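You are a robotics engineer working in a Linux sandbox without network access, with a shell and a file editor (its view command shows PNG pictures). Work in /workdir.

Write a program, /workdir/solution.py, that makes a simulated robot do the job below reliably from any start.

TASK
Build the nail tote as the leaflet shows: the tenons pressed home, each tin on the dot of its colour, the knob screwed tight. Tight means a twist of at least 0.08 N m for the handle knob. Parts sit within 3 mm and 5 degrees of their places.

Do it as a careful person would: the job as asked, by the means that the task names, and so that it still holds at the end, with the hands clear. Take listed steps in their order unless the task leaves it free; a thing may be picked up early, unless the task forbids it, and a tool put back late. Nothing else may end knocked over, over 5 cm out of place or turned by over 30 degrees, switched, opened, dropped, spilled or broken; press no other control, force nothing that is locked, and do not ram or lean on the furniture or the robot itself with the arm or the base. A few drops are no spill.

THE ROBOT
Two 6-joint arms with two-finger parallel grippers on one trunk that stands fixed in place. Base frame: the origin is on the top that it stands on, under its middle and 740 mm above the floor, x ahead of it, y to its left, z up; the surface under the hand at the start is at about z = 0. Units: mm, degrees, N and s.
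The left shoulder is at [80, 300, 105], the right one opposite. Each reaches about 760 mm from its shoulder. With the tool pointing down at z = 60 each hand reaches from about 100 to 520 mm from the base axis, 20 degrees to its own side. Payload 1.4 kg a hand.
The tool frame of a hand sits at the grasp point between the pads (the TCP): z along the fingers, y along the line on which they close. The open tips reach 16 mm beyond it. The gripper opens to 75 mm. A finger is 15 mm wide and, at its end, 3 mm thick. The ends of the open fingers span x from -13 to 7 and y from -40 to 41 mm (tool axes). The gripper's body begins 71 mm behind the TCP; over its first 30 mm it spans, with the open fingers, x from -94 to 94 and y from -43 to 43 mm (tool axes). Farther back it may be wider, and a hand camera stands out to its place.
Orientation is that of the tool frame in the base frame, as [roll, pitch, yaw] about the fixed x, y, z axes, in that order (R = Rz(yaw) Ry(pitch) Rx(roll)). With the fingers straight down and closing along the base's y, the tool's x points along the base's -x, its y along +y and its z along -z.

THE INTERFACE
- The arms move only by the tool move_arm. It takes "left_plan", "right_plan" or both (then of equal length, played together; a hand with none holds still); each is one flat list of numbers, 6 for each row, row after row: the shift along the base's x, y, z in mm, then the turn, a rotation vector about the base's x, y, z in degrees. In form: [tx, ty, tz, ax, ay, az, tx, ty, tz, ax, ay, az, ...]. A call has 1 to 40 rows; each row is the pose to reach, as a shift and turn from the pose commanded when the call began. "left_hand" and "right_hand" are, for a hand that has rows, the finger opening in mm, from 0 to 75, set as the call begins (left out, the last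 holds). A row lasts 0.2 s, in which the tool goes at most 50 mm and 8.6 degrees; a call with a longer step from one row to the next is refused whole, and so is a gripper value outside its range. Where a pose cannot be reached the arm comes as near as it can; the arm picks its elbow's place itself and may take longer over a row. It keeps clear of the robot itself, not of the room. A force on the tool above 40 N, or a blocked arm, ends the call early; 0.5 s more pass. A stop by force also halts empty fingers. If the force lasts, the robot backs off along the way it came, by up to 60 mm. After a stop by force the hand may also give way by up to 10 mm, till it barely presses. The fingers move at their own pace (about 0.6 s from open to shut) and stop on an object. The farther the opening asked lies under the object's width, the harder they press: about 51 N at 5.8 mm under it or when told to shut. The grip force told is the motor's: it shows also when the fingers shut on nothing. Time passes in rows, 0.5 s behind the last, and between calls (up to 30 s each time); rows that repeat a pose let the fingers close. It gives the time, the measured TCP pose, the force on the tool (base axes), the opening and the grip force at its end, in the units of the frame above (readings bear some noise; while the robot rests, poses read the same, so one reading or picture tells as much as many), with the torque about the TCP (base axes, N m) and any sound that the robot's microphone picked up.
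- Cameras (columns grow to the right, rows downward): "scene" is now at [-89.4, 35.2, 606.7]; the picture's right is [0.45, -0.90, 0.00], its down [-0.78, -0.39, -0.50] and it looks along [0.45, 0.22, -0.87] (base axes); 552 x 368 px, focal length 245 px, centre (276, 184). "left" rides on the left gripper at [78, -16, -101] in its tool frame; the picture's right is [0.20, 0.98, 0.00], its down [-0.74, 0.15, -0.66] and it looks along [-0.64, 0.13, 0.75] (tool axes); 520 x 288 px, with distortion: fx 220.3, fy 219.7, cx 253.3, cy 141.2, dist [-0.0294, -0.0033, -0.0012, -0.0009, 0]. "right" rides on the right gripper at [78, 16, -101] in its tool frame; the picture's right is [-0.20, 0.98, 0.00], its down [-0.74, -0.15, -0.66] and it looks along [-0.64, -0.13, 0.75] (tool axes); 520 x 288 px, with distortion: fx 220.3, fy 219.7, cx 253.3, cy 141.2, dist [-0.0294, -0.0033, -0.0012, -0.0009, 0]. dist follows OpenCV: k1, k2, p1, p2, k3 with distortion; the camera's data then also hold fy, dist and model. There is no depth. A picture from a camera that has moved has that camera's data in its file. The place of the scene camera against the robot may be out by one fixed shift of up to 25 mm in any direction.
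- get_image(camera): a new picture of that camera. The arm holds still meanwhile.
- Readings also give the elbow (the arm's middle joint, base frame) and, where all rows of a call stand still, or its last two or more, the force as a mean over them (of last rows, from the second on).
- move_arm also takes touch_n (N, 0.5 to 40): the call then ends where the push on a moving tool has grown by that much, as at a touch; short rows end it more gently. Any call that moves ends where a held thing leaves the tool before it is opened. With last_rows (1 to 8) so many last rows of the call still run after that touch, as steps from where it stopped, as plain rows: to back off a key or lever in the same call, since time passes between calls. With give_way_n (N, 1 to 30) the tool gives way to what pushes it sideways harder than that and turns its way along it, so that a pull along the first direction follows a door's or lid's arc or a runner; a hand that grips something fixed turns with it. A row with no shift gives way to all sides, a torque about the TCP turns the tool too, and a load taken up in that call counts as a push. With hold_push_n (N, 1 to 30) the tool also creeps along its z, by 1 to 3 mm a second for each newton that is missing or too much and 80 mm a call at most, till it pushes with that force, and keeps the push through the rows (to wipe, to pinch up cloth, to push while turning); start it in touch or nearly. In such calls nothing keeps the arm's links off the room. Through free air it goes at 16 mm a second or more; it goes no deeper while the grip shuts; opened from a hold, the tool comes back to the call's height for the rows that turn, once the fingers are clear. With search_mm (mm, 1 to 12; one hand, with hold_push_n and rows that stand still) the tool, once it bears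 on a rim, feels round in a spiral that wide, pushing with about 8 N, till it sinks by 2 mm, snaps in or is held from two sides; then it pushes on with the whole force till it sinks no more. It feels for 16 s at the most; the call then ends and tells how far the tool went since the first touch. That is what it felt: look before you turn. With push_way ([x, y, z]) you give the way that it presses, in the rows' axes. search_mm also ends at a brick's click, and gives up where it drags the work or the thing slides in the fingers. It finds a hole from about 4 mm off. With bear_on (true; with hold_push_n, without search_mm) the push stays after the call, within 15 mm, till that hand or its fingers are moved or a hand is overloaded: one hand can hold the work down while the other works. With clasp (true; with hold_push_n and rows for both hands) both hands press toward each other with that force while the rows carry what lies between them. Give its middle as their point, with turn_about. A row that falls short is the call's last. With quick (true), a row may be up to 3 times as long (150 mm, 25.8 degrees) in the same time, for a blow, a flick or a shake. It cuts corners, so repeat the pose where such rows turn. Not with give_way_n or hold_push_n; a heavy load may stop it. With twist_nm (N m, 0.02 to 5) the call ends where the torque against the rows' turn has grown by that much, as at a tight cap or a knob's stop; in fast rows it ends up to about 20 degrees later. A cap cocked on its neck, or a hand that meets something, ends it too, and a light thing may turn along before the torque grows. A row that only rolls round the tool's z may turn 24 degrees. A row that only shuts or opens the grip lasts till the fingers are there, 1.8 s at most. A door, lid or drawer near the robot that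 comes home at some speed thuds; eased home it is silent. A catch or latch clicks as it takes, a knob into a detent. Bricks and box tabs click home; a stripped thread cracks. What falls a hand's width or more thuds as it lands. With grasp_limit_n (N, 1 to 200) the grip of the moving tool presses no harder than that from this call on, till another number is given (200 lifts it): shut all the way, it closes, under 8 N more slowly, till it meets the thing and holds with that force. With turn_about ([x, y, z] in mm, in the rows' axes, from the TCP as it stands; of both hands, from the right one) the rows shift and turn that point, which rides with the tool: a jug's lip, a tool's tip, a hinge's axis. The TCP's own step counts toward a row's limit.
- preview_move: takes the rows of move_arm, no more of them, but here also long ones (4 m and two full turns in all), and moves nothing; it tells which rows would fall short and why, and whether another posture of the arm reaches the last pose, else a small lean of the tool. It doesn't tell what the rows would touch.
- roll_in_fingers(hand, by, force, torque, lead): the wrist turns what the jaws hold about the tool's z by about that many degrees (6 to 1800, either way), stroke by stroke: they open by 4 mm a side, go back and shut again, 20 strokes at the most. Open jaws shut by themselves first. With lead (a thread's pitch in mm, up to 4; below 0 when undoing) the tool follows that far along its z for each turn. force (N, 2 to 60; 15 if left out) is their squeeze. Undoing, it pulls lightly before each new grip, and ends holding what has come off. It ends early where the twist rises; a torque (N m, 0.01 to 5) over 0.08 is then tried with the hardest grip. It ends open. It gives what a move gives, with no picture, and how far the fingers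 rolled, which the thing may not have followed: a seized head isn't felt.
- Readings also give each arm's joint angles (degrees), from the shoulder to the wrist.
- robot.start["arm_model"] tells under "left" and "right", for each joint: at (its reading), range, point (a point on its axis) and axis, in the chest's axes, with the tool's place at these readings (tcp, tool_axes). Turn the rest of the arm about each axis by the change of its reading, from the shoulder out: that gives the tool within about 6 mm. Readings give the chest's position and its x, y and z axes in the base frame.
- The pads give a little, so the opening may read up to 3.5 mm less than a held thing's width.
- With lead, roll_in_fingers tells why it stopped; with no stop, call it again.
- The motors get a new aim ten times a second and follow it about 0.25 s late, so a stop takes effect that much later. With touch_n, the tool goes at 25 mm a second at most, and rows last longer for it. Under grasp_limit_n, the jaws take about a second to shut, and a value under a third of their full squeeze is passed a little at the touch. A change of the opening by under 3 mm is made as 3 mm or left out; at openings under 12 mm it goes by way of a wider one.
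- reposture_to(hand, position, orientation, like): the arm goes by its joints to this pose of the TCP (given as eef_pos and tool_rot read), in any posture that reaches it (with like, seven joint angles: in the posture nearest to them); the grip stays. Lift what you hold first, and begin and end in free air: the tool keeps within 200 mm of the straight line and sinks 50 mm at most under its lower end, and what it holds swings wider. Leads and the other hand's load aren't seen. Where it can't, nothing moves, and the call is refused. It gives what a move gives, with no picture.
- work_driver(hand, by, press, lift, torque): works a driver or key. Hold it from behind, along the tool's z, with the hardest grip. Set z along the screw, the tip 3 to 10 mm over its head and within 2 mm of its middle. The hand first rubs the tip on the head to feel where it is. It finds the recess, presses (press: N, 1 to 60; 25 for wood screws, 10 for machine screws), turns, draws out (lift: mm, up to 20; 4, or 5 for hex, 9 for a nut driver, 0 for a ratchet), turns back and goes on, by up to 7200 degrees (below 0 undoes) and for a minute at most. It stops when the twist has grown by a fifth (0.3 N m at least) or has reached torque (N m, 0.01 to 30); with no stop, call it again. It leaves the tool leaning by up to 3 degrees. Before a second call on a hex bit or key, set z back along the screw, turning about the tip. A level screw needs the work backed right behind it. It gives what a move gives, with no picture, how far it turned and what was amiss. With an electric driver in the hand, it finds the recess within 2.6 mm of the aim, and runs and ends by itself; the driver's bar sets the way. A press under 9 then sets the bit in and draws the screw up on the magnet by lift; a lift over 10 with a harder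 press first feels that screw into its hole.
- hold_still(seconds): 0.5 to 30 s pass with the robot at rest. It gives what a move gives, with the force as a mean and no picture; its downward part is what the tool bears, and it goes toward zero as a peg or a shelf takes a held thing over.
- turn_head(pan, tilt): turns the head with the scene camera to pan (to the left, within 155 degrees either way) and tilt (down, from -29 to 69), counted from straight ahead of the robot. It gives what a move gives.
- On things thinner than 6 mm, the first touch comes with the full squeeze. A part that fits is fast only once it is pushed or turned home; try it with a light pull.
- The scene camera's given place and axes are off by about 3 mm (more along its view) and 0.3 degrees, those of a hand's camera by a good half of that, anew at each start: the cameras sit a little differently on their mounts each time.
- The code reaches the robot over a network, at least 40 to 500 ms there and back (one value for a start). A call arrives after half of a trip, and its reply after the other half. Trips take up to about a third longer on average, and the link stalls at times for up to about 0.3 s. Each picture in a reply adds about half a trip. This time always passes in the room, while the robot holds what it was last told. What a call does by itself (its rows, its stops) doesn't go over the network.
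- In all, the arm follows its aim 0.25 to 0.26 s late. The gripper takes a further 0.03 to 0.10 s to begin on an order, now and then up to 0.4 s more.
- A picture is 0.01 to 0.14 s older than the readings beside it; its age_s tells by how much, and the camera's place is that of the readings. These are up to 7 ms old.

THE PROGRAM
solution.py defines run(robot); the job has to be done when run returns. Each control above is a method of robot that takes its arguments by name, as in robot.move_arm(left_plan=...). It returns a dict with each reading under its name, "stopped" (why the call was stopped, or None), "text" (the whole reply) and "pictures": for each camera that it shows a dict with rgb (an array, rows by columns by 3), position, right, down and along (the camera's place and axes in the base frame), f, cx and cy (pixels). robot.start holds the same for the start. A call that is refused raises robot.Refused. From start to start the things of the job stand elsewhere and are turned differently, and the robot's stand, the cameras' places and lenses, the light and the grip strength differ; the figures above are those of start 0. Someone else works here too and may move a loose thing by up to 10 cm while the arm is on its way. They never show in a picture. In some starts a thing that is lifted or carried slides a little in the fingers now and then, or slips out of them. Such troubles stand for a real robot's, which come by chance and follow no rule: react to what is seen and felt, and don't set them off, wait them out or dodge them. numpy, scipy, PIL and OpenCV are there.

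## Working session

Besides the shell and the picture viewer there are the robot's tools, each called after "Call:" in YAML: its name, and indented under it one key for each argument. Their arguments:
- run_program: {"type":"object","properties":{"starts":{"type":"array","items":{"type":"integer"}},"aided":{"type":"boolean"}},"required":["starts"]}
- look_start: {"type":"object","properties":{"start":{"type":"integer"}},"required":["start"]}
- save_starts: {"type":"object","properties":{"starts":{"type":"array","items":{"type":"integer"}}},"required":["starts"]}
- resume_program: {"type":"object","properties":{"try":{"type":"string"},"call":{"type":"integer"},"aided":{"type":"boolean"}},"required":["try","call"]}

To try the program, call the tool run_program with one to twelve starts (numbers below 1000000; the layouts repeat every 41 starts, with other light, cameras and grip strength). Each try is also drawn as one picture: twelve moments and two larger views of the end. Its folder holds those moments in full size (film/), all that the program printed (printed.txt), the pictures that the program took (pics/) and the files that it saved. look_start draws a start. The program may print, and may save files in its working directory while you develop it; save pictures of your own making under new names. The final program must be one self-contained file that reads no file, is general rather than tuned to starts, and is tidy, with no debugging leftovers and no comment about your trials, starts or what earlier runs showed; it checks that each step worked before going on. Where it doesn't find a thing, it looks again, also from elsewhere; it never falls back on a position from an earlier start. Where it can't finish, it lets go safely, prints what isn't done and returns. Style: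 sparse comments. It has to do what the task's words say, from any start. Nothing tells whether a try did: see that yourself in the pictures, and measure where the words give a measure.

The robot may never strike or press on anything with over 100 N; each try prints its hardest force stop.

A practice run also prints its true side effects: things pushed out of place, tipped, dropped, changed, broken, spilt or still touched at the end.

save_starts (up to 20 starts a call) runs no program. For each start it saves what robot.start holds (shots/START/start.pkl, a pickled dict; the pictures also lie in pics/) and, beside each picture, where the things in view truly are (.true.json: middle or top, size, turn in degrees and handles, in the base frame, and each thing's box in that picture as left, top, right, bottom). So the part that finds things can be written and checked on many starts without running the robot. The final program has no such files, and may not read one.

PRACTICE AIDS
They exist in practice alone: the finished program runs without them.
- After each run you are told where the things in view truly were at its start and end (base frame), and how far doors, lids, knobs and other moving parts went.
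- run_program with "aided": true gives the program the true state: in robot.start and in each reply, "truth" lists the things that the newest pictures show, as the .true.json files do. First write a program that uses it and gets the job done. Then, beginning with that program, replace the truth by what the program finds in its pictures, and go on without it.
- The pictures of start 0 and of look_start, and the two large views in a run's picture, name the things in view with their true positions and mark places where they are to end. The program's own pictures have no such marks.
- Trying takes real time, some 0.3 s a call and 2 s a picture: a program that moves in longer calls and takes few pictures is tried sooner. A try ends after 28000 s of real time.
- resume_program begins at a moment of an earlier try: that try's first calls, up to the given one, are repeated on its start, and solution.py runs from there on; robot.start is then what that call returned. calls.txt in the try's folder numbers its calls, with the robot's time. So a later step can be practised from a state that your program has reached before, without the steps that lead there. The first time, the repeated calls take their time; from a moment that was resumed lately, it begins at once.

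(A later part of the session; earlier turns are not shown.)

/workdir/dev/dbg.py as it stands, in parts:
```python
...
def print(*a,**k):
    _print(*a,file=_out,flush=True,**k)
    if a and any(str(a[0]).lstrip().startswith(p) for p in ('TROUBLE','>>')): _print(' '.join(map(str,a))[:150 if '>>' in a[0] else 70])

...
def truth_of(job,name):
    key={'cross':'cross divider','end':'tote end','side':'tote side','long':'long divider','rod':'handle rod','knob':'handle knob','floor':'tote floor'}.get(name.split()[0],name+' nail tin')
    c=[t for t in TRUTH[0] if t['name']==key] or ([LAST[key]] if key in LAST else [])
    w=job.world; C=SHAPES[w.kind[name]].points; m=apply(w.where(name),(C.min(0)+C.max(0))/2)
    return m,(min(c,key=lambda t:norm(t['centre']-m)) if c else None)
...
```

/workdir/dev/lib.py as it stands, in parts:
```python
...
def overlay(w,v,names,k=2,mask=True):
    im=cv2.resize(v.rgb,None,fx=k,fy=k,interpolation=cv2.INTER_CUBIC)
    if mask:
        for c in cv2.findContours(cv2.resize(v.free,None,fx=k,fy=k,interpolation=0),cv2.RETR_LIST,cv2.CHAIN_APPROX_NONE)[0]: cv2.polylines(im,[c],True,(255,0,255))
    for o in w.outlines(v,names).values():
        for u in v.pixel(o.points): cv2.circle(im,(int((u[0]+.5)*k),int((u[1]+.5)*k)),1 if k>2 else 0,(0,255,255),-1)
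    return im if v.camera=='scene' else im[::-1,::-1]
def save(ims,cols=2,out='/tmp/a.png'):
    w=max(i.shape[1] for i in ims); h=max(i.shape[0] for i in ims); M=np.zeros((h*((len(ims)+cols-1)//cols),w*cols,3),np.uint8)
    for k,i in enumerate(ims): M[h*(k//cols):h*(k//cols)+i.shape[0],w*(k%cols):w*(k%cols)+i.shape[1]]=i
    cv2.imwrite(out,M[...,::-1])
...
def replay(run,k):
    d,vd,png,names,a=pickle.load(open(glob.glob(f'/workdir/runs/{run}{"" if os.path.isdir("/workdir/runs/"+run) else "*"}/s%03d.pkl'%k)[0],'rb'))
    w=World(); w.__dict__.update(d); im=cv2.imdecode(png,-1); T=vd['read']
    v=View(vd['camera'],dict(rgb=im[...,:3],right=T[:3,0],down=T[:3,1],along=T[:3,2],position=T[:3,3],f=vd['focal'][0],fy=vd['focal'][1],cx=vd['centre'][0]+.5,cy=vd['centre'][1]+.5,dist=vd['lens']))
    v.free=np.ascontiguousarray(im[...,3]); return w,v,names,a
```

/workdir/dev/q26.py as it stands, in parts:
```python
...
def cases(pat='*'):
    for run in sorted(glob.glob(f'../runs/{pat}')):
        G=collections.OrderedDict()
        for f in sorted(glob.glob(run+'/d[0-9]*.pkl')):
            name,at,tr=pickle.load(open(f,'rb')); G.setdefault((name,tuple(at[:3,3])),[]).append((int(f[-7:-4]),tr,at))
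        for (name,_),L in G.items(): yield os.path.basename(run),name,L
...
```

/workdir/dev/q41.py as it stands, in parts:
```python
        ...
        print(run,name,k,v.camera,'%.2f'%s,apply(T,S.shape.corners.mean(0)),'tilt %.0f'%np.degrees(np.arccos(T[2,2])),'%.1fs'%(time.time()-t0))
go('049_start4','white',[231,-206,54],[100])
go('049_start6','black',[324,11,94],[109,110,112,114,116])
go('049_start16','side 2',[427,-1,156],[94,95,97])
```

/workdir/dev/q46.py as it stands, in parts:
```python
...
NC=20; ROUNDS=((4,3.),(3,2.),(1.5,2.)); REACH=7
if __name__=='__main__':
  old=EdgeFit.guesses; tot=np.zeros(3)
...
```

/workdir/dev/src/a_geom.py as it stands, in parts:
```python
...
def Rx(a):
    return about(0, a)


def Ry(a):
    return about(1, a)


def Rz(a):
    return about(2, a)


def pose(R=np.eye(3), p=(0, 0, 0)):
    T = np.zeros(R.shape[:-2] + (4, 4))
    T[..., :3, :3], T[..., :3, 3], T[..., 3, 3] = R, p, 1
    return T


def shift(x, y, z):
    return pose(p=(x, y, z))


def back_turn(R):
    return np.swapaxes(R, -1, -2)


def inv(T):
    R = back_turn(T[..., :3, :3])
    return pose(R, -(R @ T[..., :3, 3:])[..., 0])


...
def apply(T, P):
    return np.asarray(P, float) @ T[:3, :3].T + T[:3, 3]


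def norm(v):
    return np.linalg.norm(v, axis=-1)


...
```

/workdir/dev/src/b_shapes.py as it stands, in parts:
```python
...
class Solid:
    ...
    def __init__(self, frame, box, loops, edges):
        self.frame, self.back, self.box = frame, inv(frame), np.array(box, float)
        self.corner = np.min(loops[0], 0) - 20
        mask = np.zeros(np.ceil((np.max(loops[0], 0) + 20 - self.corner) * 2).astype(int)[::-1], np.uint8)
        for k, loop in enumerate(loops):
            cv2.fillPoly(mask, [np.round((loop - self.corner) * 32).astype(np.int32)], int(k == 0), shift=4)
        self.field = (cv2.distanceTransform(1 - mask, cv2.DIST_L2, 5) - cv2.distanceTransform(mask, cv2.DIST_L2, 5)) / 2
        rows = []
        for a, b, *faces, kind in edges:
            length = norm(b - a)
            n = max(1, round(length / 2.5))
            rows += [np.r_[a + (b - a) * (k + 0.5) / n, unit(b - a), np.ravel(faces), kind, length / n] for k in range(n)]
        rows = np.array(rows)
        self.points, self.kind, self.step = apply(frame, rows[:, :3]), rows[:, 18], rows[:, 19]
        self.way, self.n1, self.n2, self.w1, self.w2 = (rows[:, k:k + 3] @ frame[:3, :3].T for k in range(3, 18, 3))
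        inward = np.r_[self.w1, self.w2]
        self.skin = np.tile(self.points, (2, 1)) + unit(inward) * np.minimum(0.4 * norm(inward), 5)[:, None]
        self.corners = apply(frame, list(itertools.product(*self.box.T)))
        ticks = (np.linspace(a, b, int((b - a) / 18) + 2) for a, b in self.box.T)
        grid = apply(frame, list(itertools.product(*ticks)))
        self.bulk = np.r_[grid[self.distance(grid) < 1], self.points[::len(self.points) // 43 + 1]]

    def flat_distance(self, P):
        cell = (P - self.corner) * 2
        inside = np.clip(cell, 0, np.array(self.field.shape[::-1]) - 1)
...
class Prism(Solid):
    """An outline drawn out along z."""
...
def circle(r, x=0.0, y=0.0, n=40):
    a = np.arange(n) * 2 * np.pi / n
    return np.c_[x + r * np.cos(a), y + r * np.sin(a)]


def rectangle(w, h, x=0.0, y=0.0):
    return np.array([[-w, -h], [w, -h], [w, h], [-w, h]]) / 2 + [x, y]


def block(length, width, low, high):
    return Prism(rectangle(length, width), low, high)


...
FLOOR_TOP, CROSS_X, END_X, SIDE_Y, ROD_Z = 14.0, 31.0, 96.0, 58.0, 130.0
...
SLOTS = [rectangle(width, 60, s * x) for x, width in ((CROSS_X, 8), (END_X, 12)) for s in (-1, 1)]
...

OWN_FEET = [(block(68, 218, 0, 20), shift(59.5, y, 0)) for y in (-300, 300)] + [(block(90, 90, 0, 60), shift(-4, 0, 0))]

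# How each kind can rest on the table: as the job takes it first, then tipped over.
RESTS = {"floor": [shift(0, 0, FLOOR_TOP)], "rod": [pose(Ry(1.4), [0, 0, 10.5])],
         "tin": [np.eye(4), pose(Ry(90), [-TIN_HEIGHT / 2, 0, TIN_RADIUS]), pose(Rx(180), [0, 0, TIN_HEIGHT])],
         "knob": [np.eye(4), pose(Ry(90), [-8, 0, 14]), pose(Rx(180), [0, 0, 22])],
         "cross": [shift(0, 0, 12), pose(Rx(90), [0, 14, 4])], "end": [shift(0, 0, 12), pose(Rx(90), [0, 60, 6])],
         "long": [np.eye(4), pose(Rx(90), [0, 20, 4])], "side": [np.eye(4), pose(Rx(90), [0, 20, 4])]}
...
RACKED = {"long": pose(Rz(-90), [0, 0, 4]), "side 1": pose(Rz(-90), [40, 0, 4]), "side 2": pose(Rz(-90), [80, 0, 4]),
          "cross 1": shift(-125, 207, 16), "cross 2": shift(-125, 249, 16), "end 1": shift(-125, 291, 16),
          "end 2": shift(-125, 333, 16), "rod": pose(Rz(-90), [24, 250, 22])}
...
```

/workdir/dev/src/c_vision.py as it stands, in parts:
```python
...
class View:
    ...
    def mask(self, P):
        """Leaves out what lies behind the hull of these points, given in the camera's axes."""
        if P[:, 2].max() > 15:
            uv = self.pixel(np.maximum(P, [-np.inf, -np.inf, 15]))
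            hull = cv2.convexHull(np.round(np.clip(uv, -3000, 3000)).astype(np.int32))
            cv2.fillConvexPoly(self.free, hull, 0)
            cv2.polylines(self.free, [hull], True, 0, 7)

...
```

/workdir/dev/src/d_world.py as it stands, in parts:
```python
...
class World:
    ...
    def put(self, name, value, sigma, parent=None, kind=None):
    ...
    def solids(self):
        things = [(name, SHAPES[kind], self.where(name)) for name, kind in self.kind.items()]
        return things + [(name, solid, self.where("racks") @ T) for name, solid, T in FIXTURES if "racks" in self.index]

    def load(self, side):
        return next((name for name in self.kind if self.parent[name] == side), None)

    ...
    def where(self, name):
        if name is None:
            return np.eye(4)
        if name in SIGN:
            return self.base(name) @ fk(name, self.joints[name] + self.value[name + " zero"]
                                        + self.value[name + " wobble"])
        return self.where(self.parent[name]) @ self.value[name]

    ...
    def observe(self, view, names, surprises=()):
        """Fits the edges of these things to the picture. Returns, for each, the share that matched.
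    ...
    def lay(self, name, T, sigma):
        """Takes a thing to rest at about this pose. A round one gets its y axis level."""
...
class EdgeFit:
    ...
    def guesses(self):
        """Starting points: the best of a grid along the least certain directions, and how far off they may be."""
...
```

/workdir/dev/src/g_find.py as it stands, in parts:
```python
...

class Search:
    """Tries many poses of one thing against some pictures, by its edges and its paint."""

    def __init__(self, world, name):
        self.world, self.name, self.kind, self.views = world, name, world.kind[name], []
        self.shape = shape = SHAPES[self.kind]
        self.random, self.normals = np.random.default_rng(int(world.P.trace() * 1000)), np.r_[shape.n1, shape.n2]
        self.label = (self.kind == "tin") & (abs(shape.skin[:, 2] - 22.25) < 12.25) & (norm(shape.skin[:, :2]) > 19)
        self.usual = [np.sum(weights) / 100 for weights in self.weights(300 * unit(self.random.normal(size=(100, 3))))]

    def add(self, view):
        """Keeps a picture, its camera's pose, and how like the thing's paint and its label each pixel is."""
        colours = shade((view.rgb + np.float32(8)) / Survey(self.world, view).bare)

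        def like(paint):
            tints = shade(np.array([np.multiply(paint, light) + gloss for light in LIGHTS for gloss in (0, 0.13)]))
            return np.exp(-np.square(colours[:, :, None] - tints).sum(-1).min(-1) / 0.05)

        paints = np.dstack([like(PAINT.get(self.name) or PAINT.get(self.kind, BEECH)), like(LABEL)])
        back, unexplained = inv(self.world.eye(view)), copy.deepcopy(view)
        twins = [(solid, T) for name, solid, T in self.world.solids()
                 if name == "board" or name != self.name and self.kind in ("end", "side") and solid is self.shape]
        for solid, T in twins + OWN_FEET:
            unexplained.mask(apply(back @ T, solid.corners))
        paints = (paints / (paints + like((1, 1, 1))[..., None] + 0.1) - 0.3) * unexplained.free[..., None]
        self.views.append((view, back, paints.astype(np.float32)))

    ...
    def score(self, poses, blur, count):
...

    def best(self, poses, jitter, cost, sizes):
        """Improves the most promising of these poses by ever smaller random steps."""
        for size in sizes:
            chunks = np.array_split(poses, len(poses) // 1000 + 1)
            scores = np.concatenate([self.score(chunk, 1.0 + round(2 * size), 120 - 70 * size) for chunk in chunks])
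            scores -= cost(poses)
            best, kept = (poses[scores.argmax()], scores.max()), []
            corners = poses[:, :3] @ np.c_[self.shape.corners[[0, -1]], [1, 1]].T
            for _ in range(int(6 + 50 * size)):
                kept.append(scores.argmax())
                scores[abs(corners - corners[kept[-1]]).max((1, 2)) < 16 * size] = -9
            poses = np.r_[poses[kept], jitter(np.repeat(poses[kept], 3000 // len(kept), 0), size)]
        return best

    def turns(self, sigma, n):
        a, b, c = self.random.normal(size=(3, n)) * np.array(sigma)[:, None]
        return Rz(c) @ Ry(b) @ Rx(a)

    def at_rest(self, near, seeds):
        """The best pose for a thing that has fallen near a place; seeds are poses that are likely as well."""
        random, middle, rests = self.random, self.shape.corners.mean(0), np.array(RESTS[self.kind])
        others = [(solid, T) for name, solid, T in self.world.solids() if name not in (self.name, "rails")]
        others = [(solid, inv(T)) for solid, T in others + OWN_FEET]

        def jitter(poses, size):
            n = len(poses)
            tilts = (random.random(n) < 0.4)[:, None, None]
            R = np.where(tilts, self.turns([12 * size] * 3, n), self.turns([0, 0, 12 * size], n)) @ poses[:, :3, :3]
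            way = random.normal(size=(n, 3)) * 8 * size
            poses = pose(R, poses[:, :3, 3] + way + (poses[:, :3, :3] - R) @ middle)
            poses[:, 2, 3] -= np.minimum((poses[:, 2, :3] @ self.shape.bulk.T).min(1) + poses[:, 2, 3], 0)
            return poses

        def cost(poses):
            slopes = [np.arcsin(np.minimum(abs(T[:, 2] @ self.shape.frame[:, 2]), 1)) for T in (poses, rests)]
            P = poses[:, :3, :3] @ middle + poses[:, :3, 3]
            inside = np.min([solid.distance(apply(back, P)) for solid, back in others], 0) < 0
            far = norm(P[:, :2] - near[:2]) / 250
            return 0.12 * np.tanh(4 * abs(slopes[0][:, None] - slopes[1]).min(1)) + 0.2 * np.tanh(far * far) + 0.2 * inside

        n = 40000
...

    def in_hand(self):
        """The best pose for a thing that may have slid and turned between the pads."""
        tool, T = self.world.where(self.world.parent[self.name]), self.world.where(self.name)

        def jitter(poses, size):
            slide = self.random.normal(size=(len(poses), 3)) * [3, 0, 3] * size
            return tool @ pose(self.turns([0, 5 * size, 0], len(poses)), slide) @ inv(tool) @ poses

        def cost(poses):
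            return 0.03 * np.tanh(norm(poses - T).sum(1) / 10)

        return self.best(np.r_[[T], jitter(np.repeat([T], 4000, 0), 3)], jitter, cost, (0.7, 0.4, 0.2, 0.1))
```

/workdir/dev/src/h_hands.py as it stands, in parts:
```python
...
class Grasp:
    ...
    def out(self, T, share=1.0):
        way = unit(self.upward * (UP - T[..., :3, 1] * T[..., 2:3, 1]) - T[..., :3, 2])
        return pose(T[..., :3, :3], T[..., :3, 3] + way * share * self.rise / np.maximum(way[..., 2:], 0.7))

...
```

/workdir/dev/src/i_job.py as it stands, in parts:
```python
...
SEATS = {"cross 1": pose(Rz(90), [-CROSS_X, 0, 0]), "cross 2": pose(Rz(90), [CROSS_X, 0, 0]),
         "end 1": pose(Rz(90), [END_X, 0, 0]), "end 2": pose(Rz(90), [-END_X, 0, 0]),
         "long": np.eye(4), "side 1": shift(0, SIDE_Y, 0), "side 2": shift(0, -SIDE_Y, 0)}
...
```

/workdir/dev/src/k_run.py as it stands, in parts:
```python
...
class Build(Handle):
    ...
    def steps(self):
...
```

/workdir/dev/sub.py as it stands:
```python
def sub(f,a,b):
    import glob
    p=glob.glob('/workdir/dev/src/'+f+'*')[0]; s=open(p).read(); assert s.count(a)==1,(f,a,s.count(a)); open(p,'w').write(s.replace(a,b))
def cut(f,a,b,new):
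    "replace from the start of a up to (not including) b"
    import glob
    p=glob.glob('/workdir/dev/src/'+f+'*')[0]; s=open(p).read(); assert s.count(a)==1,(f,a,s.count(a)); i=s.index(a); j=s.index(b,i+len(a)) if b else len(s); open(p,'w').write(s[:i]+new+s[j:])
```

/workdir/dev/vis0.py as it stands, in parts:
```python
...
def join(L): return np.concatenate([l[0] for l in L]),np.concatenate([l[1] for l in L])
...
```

View /tmp/a.png

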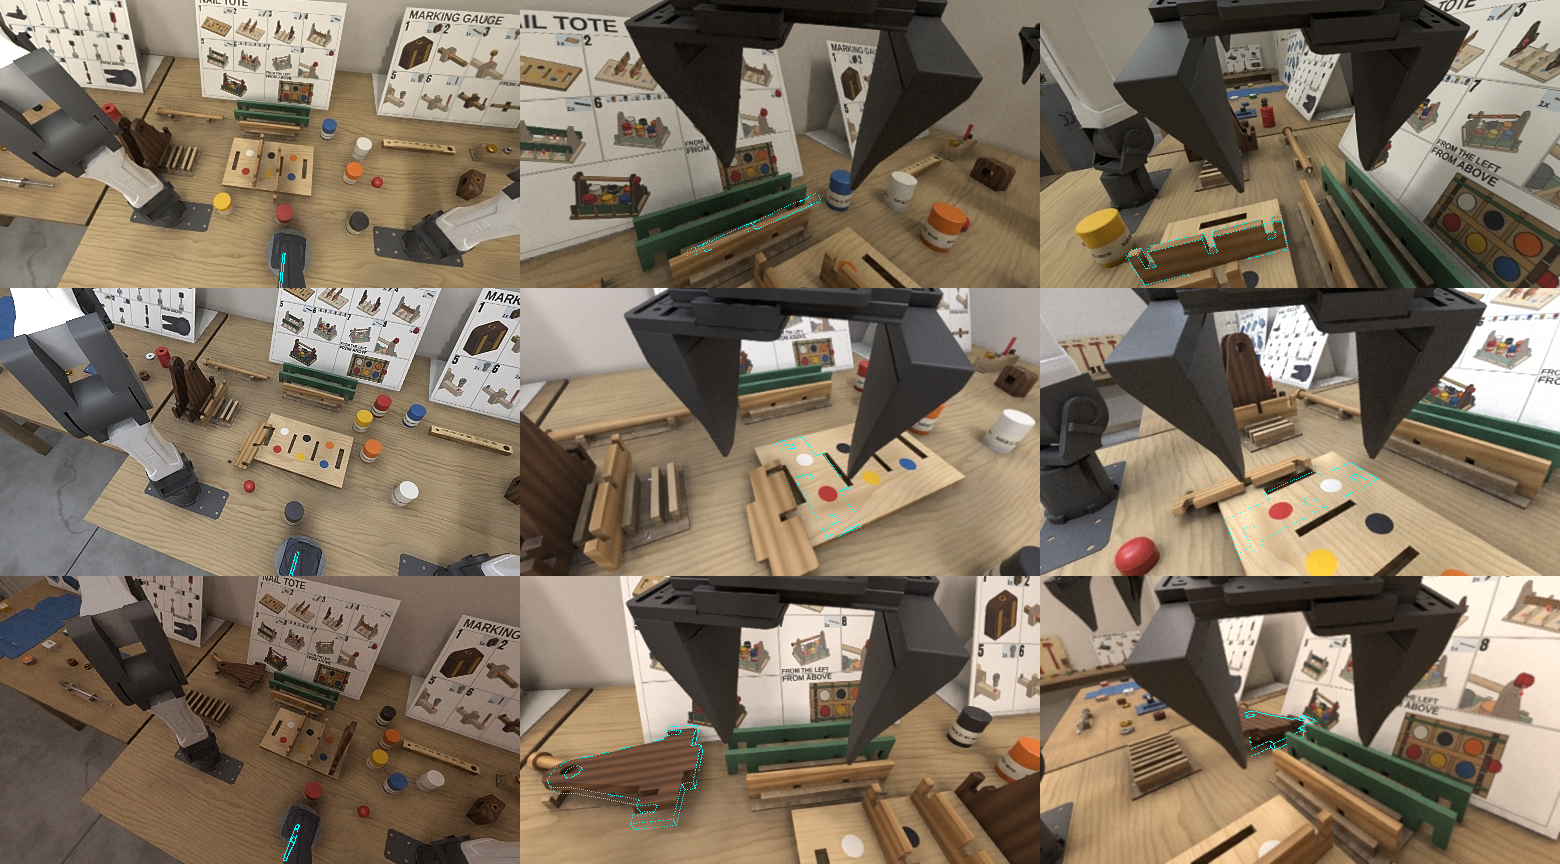

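```bash
cd /workdir/dev
for s in 5 8 10; do sed -n '/LOST cross/,/found/p' ../runs/052_start$s/log.txt | grep -E 'LOST|see|found' | cut -c1-50 | tr '\n' ';'; echo; done; sed -n '/LOST end/,/TROUBLE/p' ../runs/052_start2/log.txt | grep see | cut -c1-14 | head -14 | tr '\n' ';'
cat > _e.py <<'EOF'
from sub import *
sub('b_','''        self.bulk = np.r_[grid[self.distance(grid) < 1], self.points[::len(self.points) // 43 + 1]]
''','''        self.bulk = np.r_[grid[self.distance(grid) < 1], self.points[::len(self.points) // 43 + 1]]
        grid = apply(frame, np.random.default_rng(0).uniform(*self.box, (800, 3)))
        self.core = grid[self.distance(grid) < -2.5][:70]
''')
sub('g_','''class Search:
''','''class Ground:
    """What a fallen thing can come to rest on, as distances on a grid. It may sink into slots and between rails."""

    STEP, LOW, SIZE = 3.0, np.array([-120, -480, -9.0]), np.array([280, 360, 64])
    SLOTTED = Prism(rectangle(235.5, 149.5), -FLOOR_TOP, 0, holes=SLOTS)

    def __init__(self, solids):
        heights = np.float32(self.LOW[2] + self.STEP * np.arange(self.SIZE[2]))
        self.any, self.firm = np.tile(heights, (2, *self.SIZE[:2], 1))
        for name, solid, T in solids:
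            corners = apply(T, solid.corners)
            part = tuple(slice(a, b + 1) for a, b in zip(self.cell(corners.min(0) - 10), self.cell(corners.max(0) + 10)))
            P = apply(inv(T), self.LOW + self.STEP * np.moveaxis(np.mgrid[part], 0, -1))
            distance = (self.SLOTTED if name == "floor" else solid).distance(P)
            for field in (self.any,) if name == "rails" else (self.any, self.firm):
                field[part] = np.minimum(field[part], distance)
        self.top = np.where(self.any < 2, heights - self.any.clip(-3), 0).max(2)

    def cell(self, P):
        return tuple(np.clip((P[..., k] - self.LOW[k]) / self.STEP + 0.5, 0, self.SIZE[k] - 1).astype(int) for k in range(P.shape[-1]))

    def lower(self, shape, R, xy):
        """The poses with these turns, their middles at xy, that just touch what is under them."""
        P = (shape.bulk - shape.core.mean(0)) @ back_turn(R)
        heights = (self.top[self.cell(P[..., :2] + xy[:, None])] - P[..., 2]).max(1)
        return pose(R, np.c_[xy, heights] - R @ shape.core.mean(0))

    def oddness(self, shape, poses):
        """For each pose: how deep it sinks into other things, and how far its middle lies beside its supports."""
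        core, rim = (P @ back_turn(poses[:, :3, :3]) + poses[:, None, :3, 3] for P in (shape.core, shape.bulk))
        sunk = np.maximum(-shape.distance(shape.core) - self.firm[self.cell(core)] - 2.5, 0)
        reach = (rim - core.mean(1, keepdims=True))[..., :2] @ circle(1, n=8).T
        reach -= 8 * np.maximum(self.any[self.cell(rim)] - 3, 0)[..., None]
        return np.sqrt(np.square(sunk).mean(1)), np.maximum(-reach.max(1).min(1) - 3, 0)


class Search:
''')
cut('g_','    def best(self, poses, jitter, cost, sizes):','    def in_hand','''    def best(self, poses, jitter, cost, sizes):
        """Improves the most promising of these poses by ever smaller random steps."""
        for size in sizes:
            scores = np.concatenate([self.score(chunk, 1.0 + round(2 * size), 120 - 70 * size) - cost(chunk)
                                     for chunk in np.array_split(poses, len(poses) // 1000 + 1)])
            best, kept = (poses[scores.argmax()], scores.max()), []
            corners = poses[:, :3] @ np.c_[self.shape.corners[[0, -1]], [1, 1]].T
            for _ in range(int(6 + 120 * size * size)):
                kept.append(scores.argmax())
                scores[abs(corners - corners[kept[-1]]).max((1, 2)) < 16 * size] = -9
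            poses = np.r_[poses[kept], jitter(np.repeat(poses[kept], int(2000 + 5000 * size) // len(kept), 0), size)]
        return best

    def turns(self, sigma, n):
        a, b, c = self.random.normal(size=(3, n)) * np.array(sigma)[:, None]
        return Rz(c) @ Ry(b) @ Rx(a)

    def strew(self, near, n=50000):
        """Lets the thing fall in many ways round a place, and tip toward where it would come to rest."""
        random, shape, rests = self.random, self.shape, np.array(RESTS[self.kind])
        self.ground = Ground([entry for entry in self.world.solids() + OWN_FEET if entry[0] != self.name])
        R = rests[random.integers(len(rests), size=n), :3, :3]
        R = Rz(random.uniform(0, 360, n)) @ np.where(random.random((n, 1, 1)) < 0.2, self.turns([60, 15, 0], n) @ R, R)
        xy = near[:2] + random.normal(size=(n, 2)) * random.choice([50, 110], (n, 1))
        poses = self.ground.lower(shape, R, xy)
        for size in (14, 14, 10, 10, 7, 7, 4, 4):
            tipped = self.ground.lower(shape, self.turns([size, size, 0], n) @ poses[:, :3, :3], xy)
            lower = (tipped - poses)[:, 2] @ [*shape.core.mean(0), 1] < 0
            poses[lower] = tipped[lower]
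        self.near, self.strewn = near, poses

    def at_rest(self, seeds):
        """The best pose for a thing that has fallen; seeds are poses that are likely as well."""
        random, shape, middle = self.random, self.shape, self.shape.core.mean(0)

        def jitter(poses, size):
            n = len(poses)
            tilts = random.random((n, 1, 1)) < 0.5
            R = np.where(tilts, self.turns([10 * size] * 3, n), self.turns([0, 0, 10 * size], n)) @ poses[:, :3, :3]
            P = poses[:, :3] @ [*middle, 1] + random.normal(size=(n, 3)) * 8 * size
            return np.where(random.random((n, 1, 1)) < 0.5, self.ground.lower(shape, R, P[:, :2]), pose(R, P - R @ middle))

        def cost(poses):
            sunk, unsteady = self.ground.oddness(shape, poses)
            far = norm(poses[:, :2] @ [*middle, 1] - self.near[:2]) / 250
            return 0.25 * np.tanh(sunk / 2) + 0.15 * np.tanh(unsteady / 25) + 0.15 * np.tanh(far * far)

        poses = np.r_[self.strewn, seeds, jitter(np.repeat(seeds, 300, 0), 0.7)]
        return self.best(poses, jitter, cost, (1, 0.8, 0.6, 0.4, 0.3, 0.2, 0.15, 0.1))

''')
sub('b_','''OWN_FEET = [(block(68, 218, 0, 20), shift(59.5, y, 0)) for y in (-300, 300)] + [(block(90, 90, 0, 60), shift(-4, 0, 0))]
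''','''OWN_FEET = [("robot", block(64, 200, 0, 8), shift(60, y, 0)) for y in (-300, 300)]
OWN_FEET += [("robot", block(70, 70, 0, 130), shift(x, y, 0)) for x, y in ((60, -300), (60, 300), (-4, 0))]
''')
cut('g_','        twins = [(solid, T)','        paints = (paints /','''        for name, solid, T in self.world.solids() + OWN_FEET:
            if name in ("board", "robot") or name != self.name and self.kind in ("end", "side") and solid is self.shape:
                unexplained.mask(apply(back @ T, solid.corners))
''')
EOF
python3 _e.py
cat > hq.py <<'EOF'
from lib import *
import sys,q26
from multiprocessing import Pool
def seeds_for(w,name,near):
    return [shift(*near)]+([w.where('floor')@SEATS[name]] if name in SEATS else [])+([w.where('racks')@RACKED[name]] if name in RACKED else [])
# run, name, near, pics, true middle (filter's frame), tilt
CASES=[('052_start0','cross 1',[205.6,238,92],[34,35,37],[213,295,30],0),
('052_start0','cross 2',[225.8,41,45.5],[51,52,54,56],[225,36,29],0),
('052_start1','cross 1',[243,114,54],[34,35,37,45,47],[209,207,15],69),
('052_start2','end 2',[341,193,151],[71,72,74,76],[366,378,38],89),
('052_start5','cross 2',[252.3,15.6,48.2],[38,39,41],[219,13,17],90),
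('052_start8','cross 1',[251.4,197.1,86.5],[30,31,33],[303,249,28],90),
('052_start10','cross 1',[241.2,100.6,67.4],[34,35,37],[259,224,4],90),
('049_start4','white',[231,-206,54],[100],[241,-209,20],90),
('049_start6','black',[324,11,94],[109,110],[386,-63,29],0),
('049_start16','side 2',[427,-1,156],[94,95,97],[451,18,18],93)]
for run,name,L in q26.cases('04*'):
    if name!='knob':
        t=[t for t in L[-1][1] if t['name']==q26.KEY.get(name.split()[0],name+' nail tin')]; t=min(t,key=lambda t:abs(t['tilt']-90)+norm(t['centre']-L[0][2][:3,3])/100)
        CASES.append((run,name,L[0][2][:3,3],[k for k,_,_ in L[:3]],t['centre'],t['tilt']))
for f in sorted(glob.glob('../runs/*/h[0-9]*.pkl')): CASES.append((f.split('/')[2],*pickle.load(open(f,'rb'))[:5]))
def go(i):
    run,name,near,pics,mid,tilt=CASES[i]; S=None; out=[]; t0=time.time(); near=np.array(near,float)
    for k in pics[:4]:
        w,v,names,_=replay(run,k); w.put(name,shift(0,0,-500),np.zeros(6)); w.observe(v,[n for n in names if n!=name])
        if S is None: S=Search(w,name); S.strew(near); seeds=seeds_for(w,name,near)
        S.world=w; S.add(v); T,s=S.at_rest(np.array(seeds)); seeds.append(T)
        e=norm(apply(T,S.shape.corners.mean(0))-mid); out.append('%s %.2f e%3.0f t%3.0f'%(v.camera[0],s,e,np.degrees(np.arccos(np.clip(T[2,2],-1,1)))))
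    w.lay(name,T,3); share=w.observe(v,[name]).get(name,0)
    print(i,run,name,'(t%d)'%tilt,' | '.join(out),'share %.2f'%share,'%.0fs'%(time.time()-t0),flush=True)
    im=overlay(w,v,[name],1,False); return im[40:328,:520] if v.camera=='scene' else im
if __name__=='__main__':
    cv2.setNumThreads(1)
    I=eval(sys.argv[1]) if len(sys.argv)>1 else range(len(CASES))
    with Pool(2) as p: ims=p.map(go,I,1)
    save(ims[:9],3)
EOF
OMP_NUM_THREADS=1 OPENBLAS_NUM_THREADS=1 python3 hq.py
```

```text
>> LOST cross 2 left t 175.2 [252.3  15.6  48.2   ;  see 37 s floor 0.75 long 0.74 side1 0.45 side2 0;  see 38 s floor 0.74 long 0.68 side1 0.43 side2 0;  see 39 l floor 0.73 long 0.70 side1 0.78 side2 0;  see 40 l cross2 0.56;  see 41 r floor 0.70 long 0.87 side1 0.86 side2 0;  see 42 r cross2 0.65;>> found cross 2 [219.   13.3  16.9] tilt 90 t 222;
>> LOST cross 1 left t 97.3 [251.4 197.1  86.5  -4;  see 29 s floor 0.85 long 0.62 side1 0.44 side2 0;  see 30 s floor 0.88 long 0.63 side1 0.54 side2 0;  see 31 l floor 0.83 long 0.69 side1 0.57 side2 0;  see 32 l cross1 0.45;  see 33 r floor 0.86 long 0.66 side1 0.67 side2 0;  see 34 r cross1 0.61;>> found cross 1 [302.9 249.1  27.7] tilt 90 t 146;
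>> LOST cross 1 left t 139.3 [241.2 100.6  67.4  -;  see 33 s floor 0.91 long 0.79 side1 0.59 side2 0;  see 34 s floor 0.94 long 0.79 side1 0.68 side2 0;  see 35 l floor 0.69 long 0.63 side1 0.72 side2 0;  see 36 l cross1 0.66;  see 37 r floor 0.93 long 0.89 side1 0.92 side2 0;  see 38 r cross1 0.60;>> found cross 1 [258.7 224.4   2.9] tilt 90 t 192;
  see 70 s flo;  see 71 s flo;  see 72 l flo;  see 73 l ;  see 74 r flo;  see 75 r ;  see 76 l flo;  see 77 l ;  see 78 r flo;  see 79 r ;  see 80 l flo;  see 81 l ;  see 82 r flo;  see 83 r ;0 052_start0 cross 1 (t0) s 0.39 e245 t 49 | l 0.44 e 14 t 26 | r 0.47 e  1 t  1 share 0.71 24s
1 052_start0 cross 2 (t0) s 0.44 e117 t 47 | l 0.44 e123 t 52 | r 0.35 e124 t 46 | l 0.30 e139 t 48 share 0.00 38s
2 052_start1 cross 1 (t69) s 0.43 e236 t 56 | l 0.33 e245 t 51 | r 0.35 e261 t 42 | l 0.39 e  3 t 69 share 0.49 37s
3 052_start2 end 2 (t89) s 0.31 e 10 t 89 | l 0.40 e  7 t 89 | r 0.30 e  3 t 89 | l 0.25 e  4 t 89 share 0.50 44s
4 052_start5 cross 2 (t90) s 0.41 e212 t 53 | l 0.44 e  2 t 90 | r 0.52 e  2 t 90 share 0.65 24s
5 052_start8 cross 1 (t90) s 0.42 e225 t 54 | l 0.54 e  2 t 96 | r 0.56 e  1 t 89 share 0.61 26s
6 052_start10 cross 1 (t90) s 0.43 e190 t 49 | l 0.47 e  1 t 88 | r 0.47 e  1 t 90 share 0.61 26s
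7 049_start4 white (t90) s 0.72 e  5 t109 share 0.44 7s
8 049_start6 black (t0) s 0.58 e  2 t  6 | l 0.41 e  1 t  6 share 0.00 17s
9 049_start16 side 2 (t93) s 0.69 e  6 t 97 | l 0.79 e  4 t 93 | r 0.76 e  4 t 93 share 0.46 29s
10 042_start11 blue (t0) s 0.53 e 11 t  1 | l 0.56 e 16 t  2 | l 0.46 e 15 t  2 share 0.60 30s
11 042_start12 orange (t0) s 0.51 e 13 t  1 | l 0.65 e 14 t  0 | l 0.42 e 14 t  0 share 0.00 33s
12 046_start20 red (t0) s 0.47 e  9 t  3 | l 0.63 e  8 t  1 | l 0.67 e  8 t  0 share 0.57 30s
13 046_start4 end 2 (t90) s 0.49 e  8 t 90 | l 0.53 e  9 t 88 | l 0.45 e  8 t 88 share 0.49 31s
14 047_start16 floor (t0) s 0.91 e 11 t  1 | l 0.89 e 12 t  0 | l 0.85 e 12 t  0 share 0.73 48s
15 047_start16 floor (t0) s 0.93 e 11 t  0 | l 0.91 e 12 t  0 | l 0.87 e 12 t  0 share 0.74 49s
16 047_start25 end 1 (t90) s 0.49 e 11 t 92 | l 0.50 e  7 t 90 | l 0.53 e  8 t 89 share 0.67 31s
```

```bash
cd /workdir/dev; wc -l src/*.py; ls
```

```text
   199 src/a_geom.py
   164 src/b_shapes.py
   124 src/c_vision.py
   251 src/d_world.py
   159 src/e_room.py
   297 src/f_rig.py
   273 src/g_find.py
   481 src/h_hands.py
   286 src/i_job.py
   223 src/j_handle.py
   132 src/k_run.py
  2589 total
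_e.py
b1.py
base0.py
bench.py
build.sh
cad1.py
cad2.py
cad3.py
cad4.py
cad5.py
dbg.py
dry.py
dry2.py
dry3.py
ex1.py
ex10.py
ex11.py
ex12.py
ex13.py
ex14.py
ex15.py
ex16.py
ex17.py
ex18.py
ex19.py
ex2.py
ex20.py
ex21.py
ex22.py
ex23.py
ex24.py
ex25.py
ex3.py
ex4.py
ex5.py
ex6.py
ex7.py
ex8.py
ex9.py
f1.py
f2.py
f3.py
f4.py
fake.py
finger.pkl
harness.py
hq.py
k1.py
k10.py
k11.py
k2.pkl
k2.py
k3.py
k4.py
k5.py
k6.py
k7.py
k8.py
k9.py
kin.py
lib.py
log.pkl
m1.py
m2.py
m3.py
mont.py
off.py
p1.py
p2.py
p3.py
p4.py
p5.py
p6.py
p7.py
p8.py
plot.py
q1.py
q10.py
q11.py
q12.py
q13.py
q14.py
q15.py
q16.py
q17.py
q18.py
q19.py
q2.py
q20.py
q21.py
q22.py
q23.py
q24.py
q25.py
q26.py
q27.py
q28.py
q29.py
q3.py
q30.py
q31.py
q32.py
q33.py
q34.py
q35.py
q36.py
q37.py
q38.py
q39.py
q4.py
q40.py
q41.py
q42.py
q43.py
q44.py
q45.py
q46.py
q47.py
q5.py
q6.py
q7.py
q8.py
q9.py
rep.sh
src
stair.pkl
sub.py
t1.py
vis0.py
x.py
z1.py
z2.py
```

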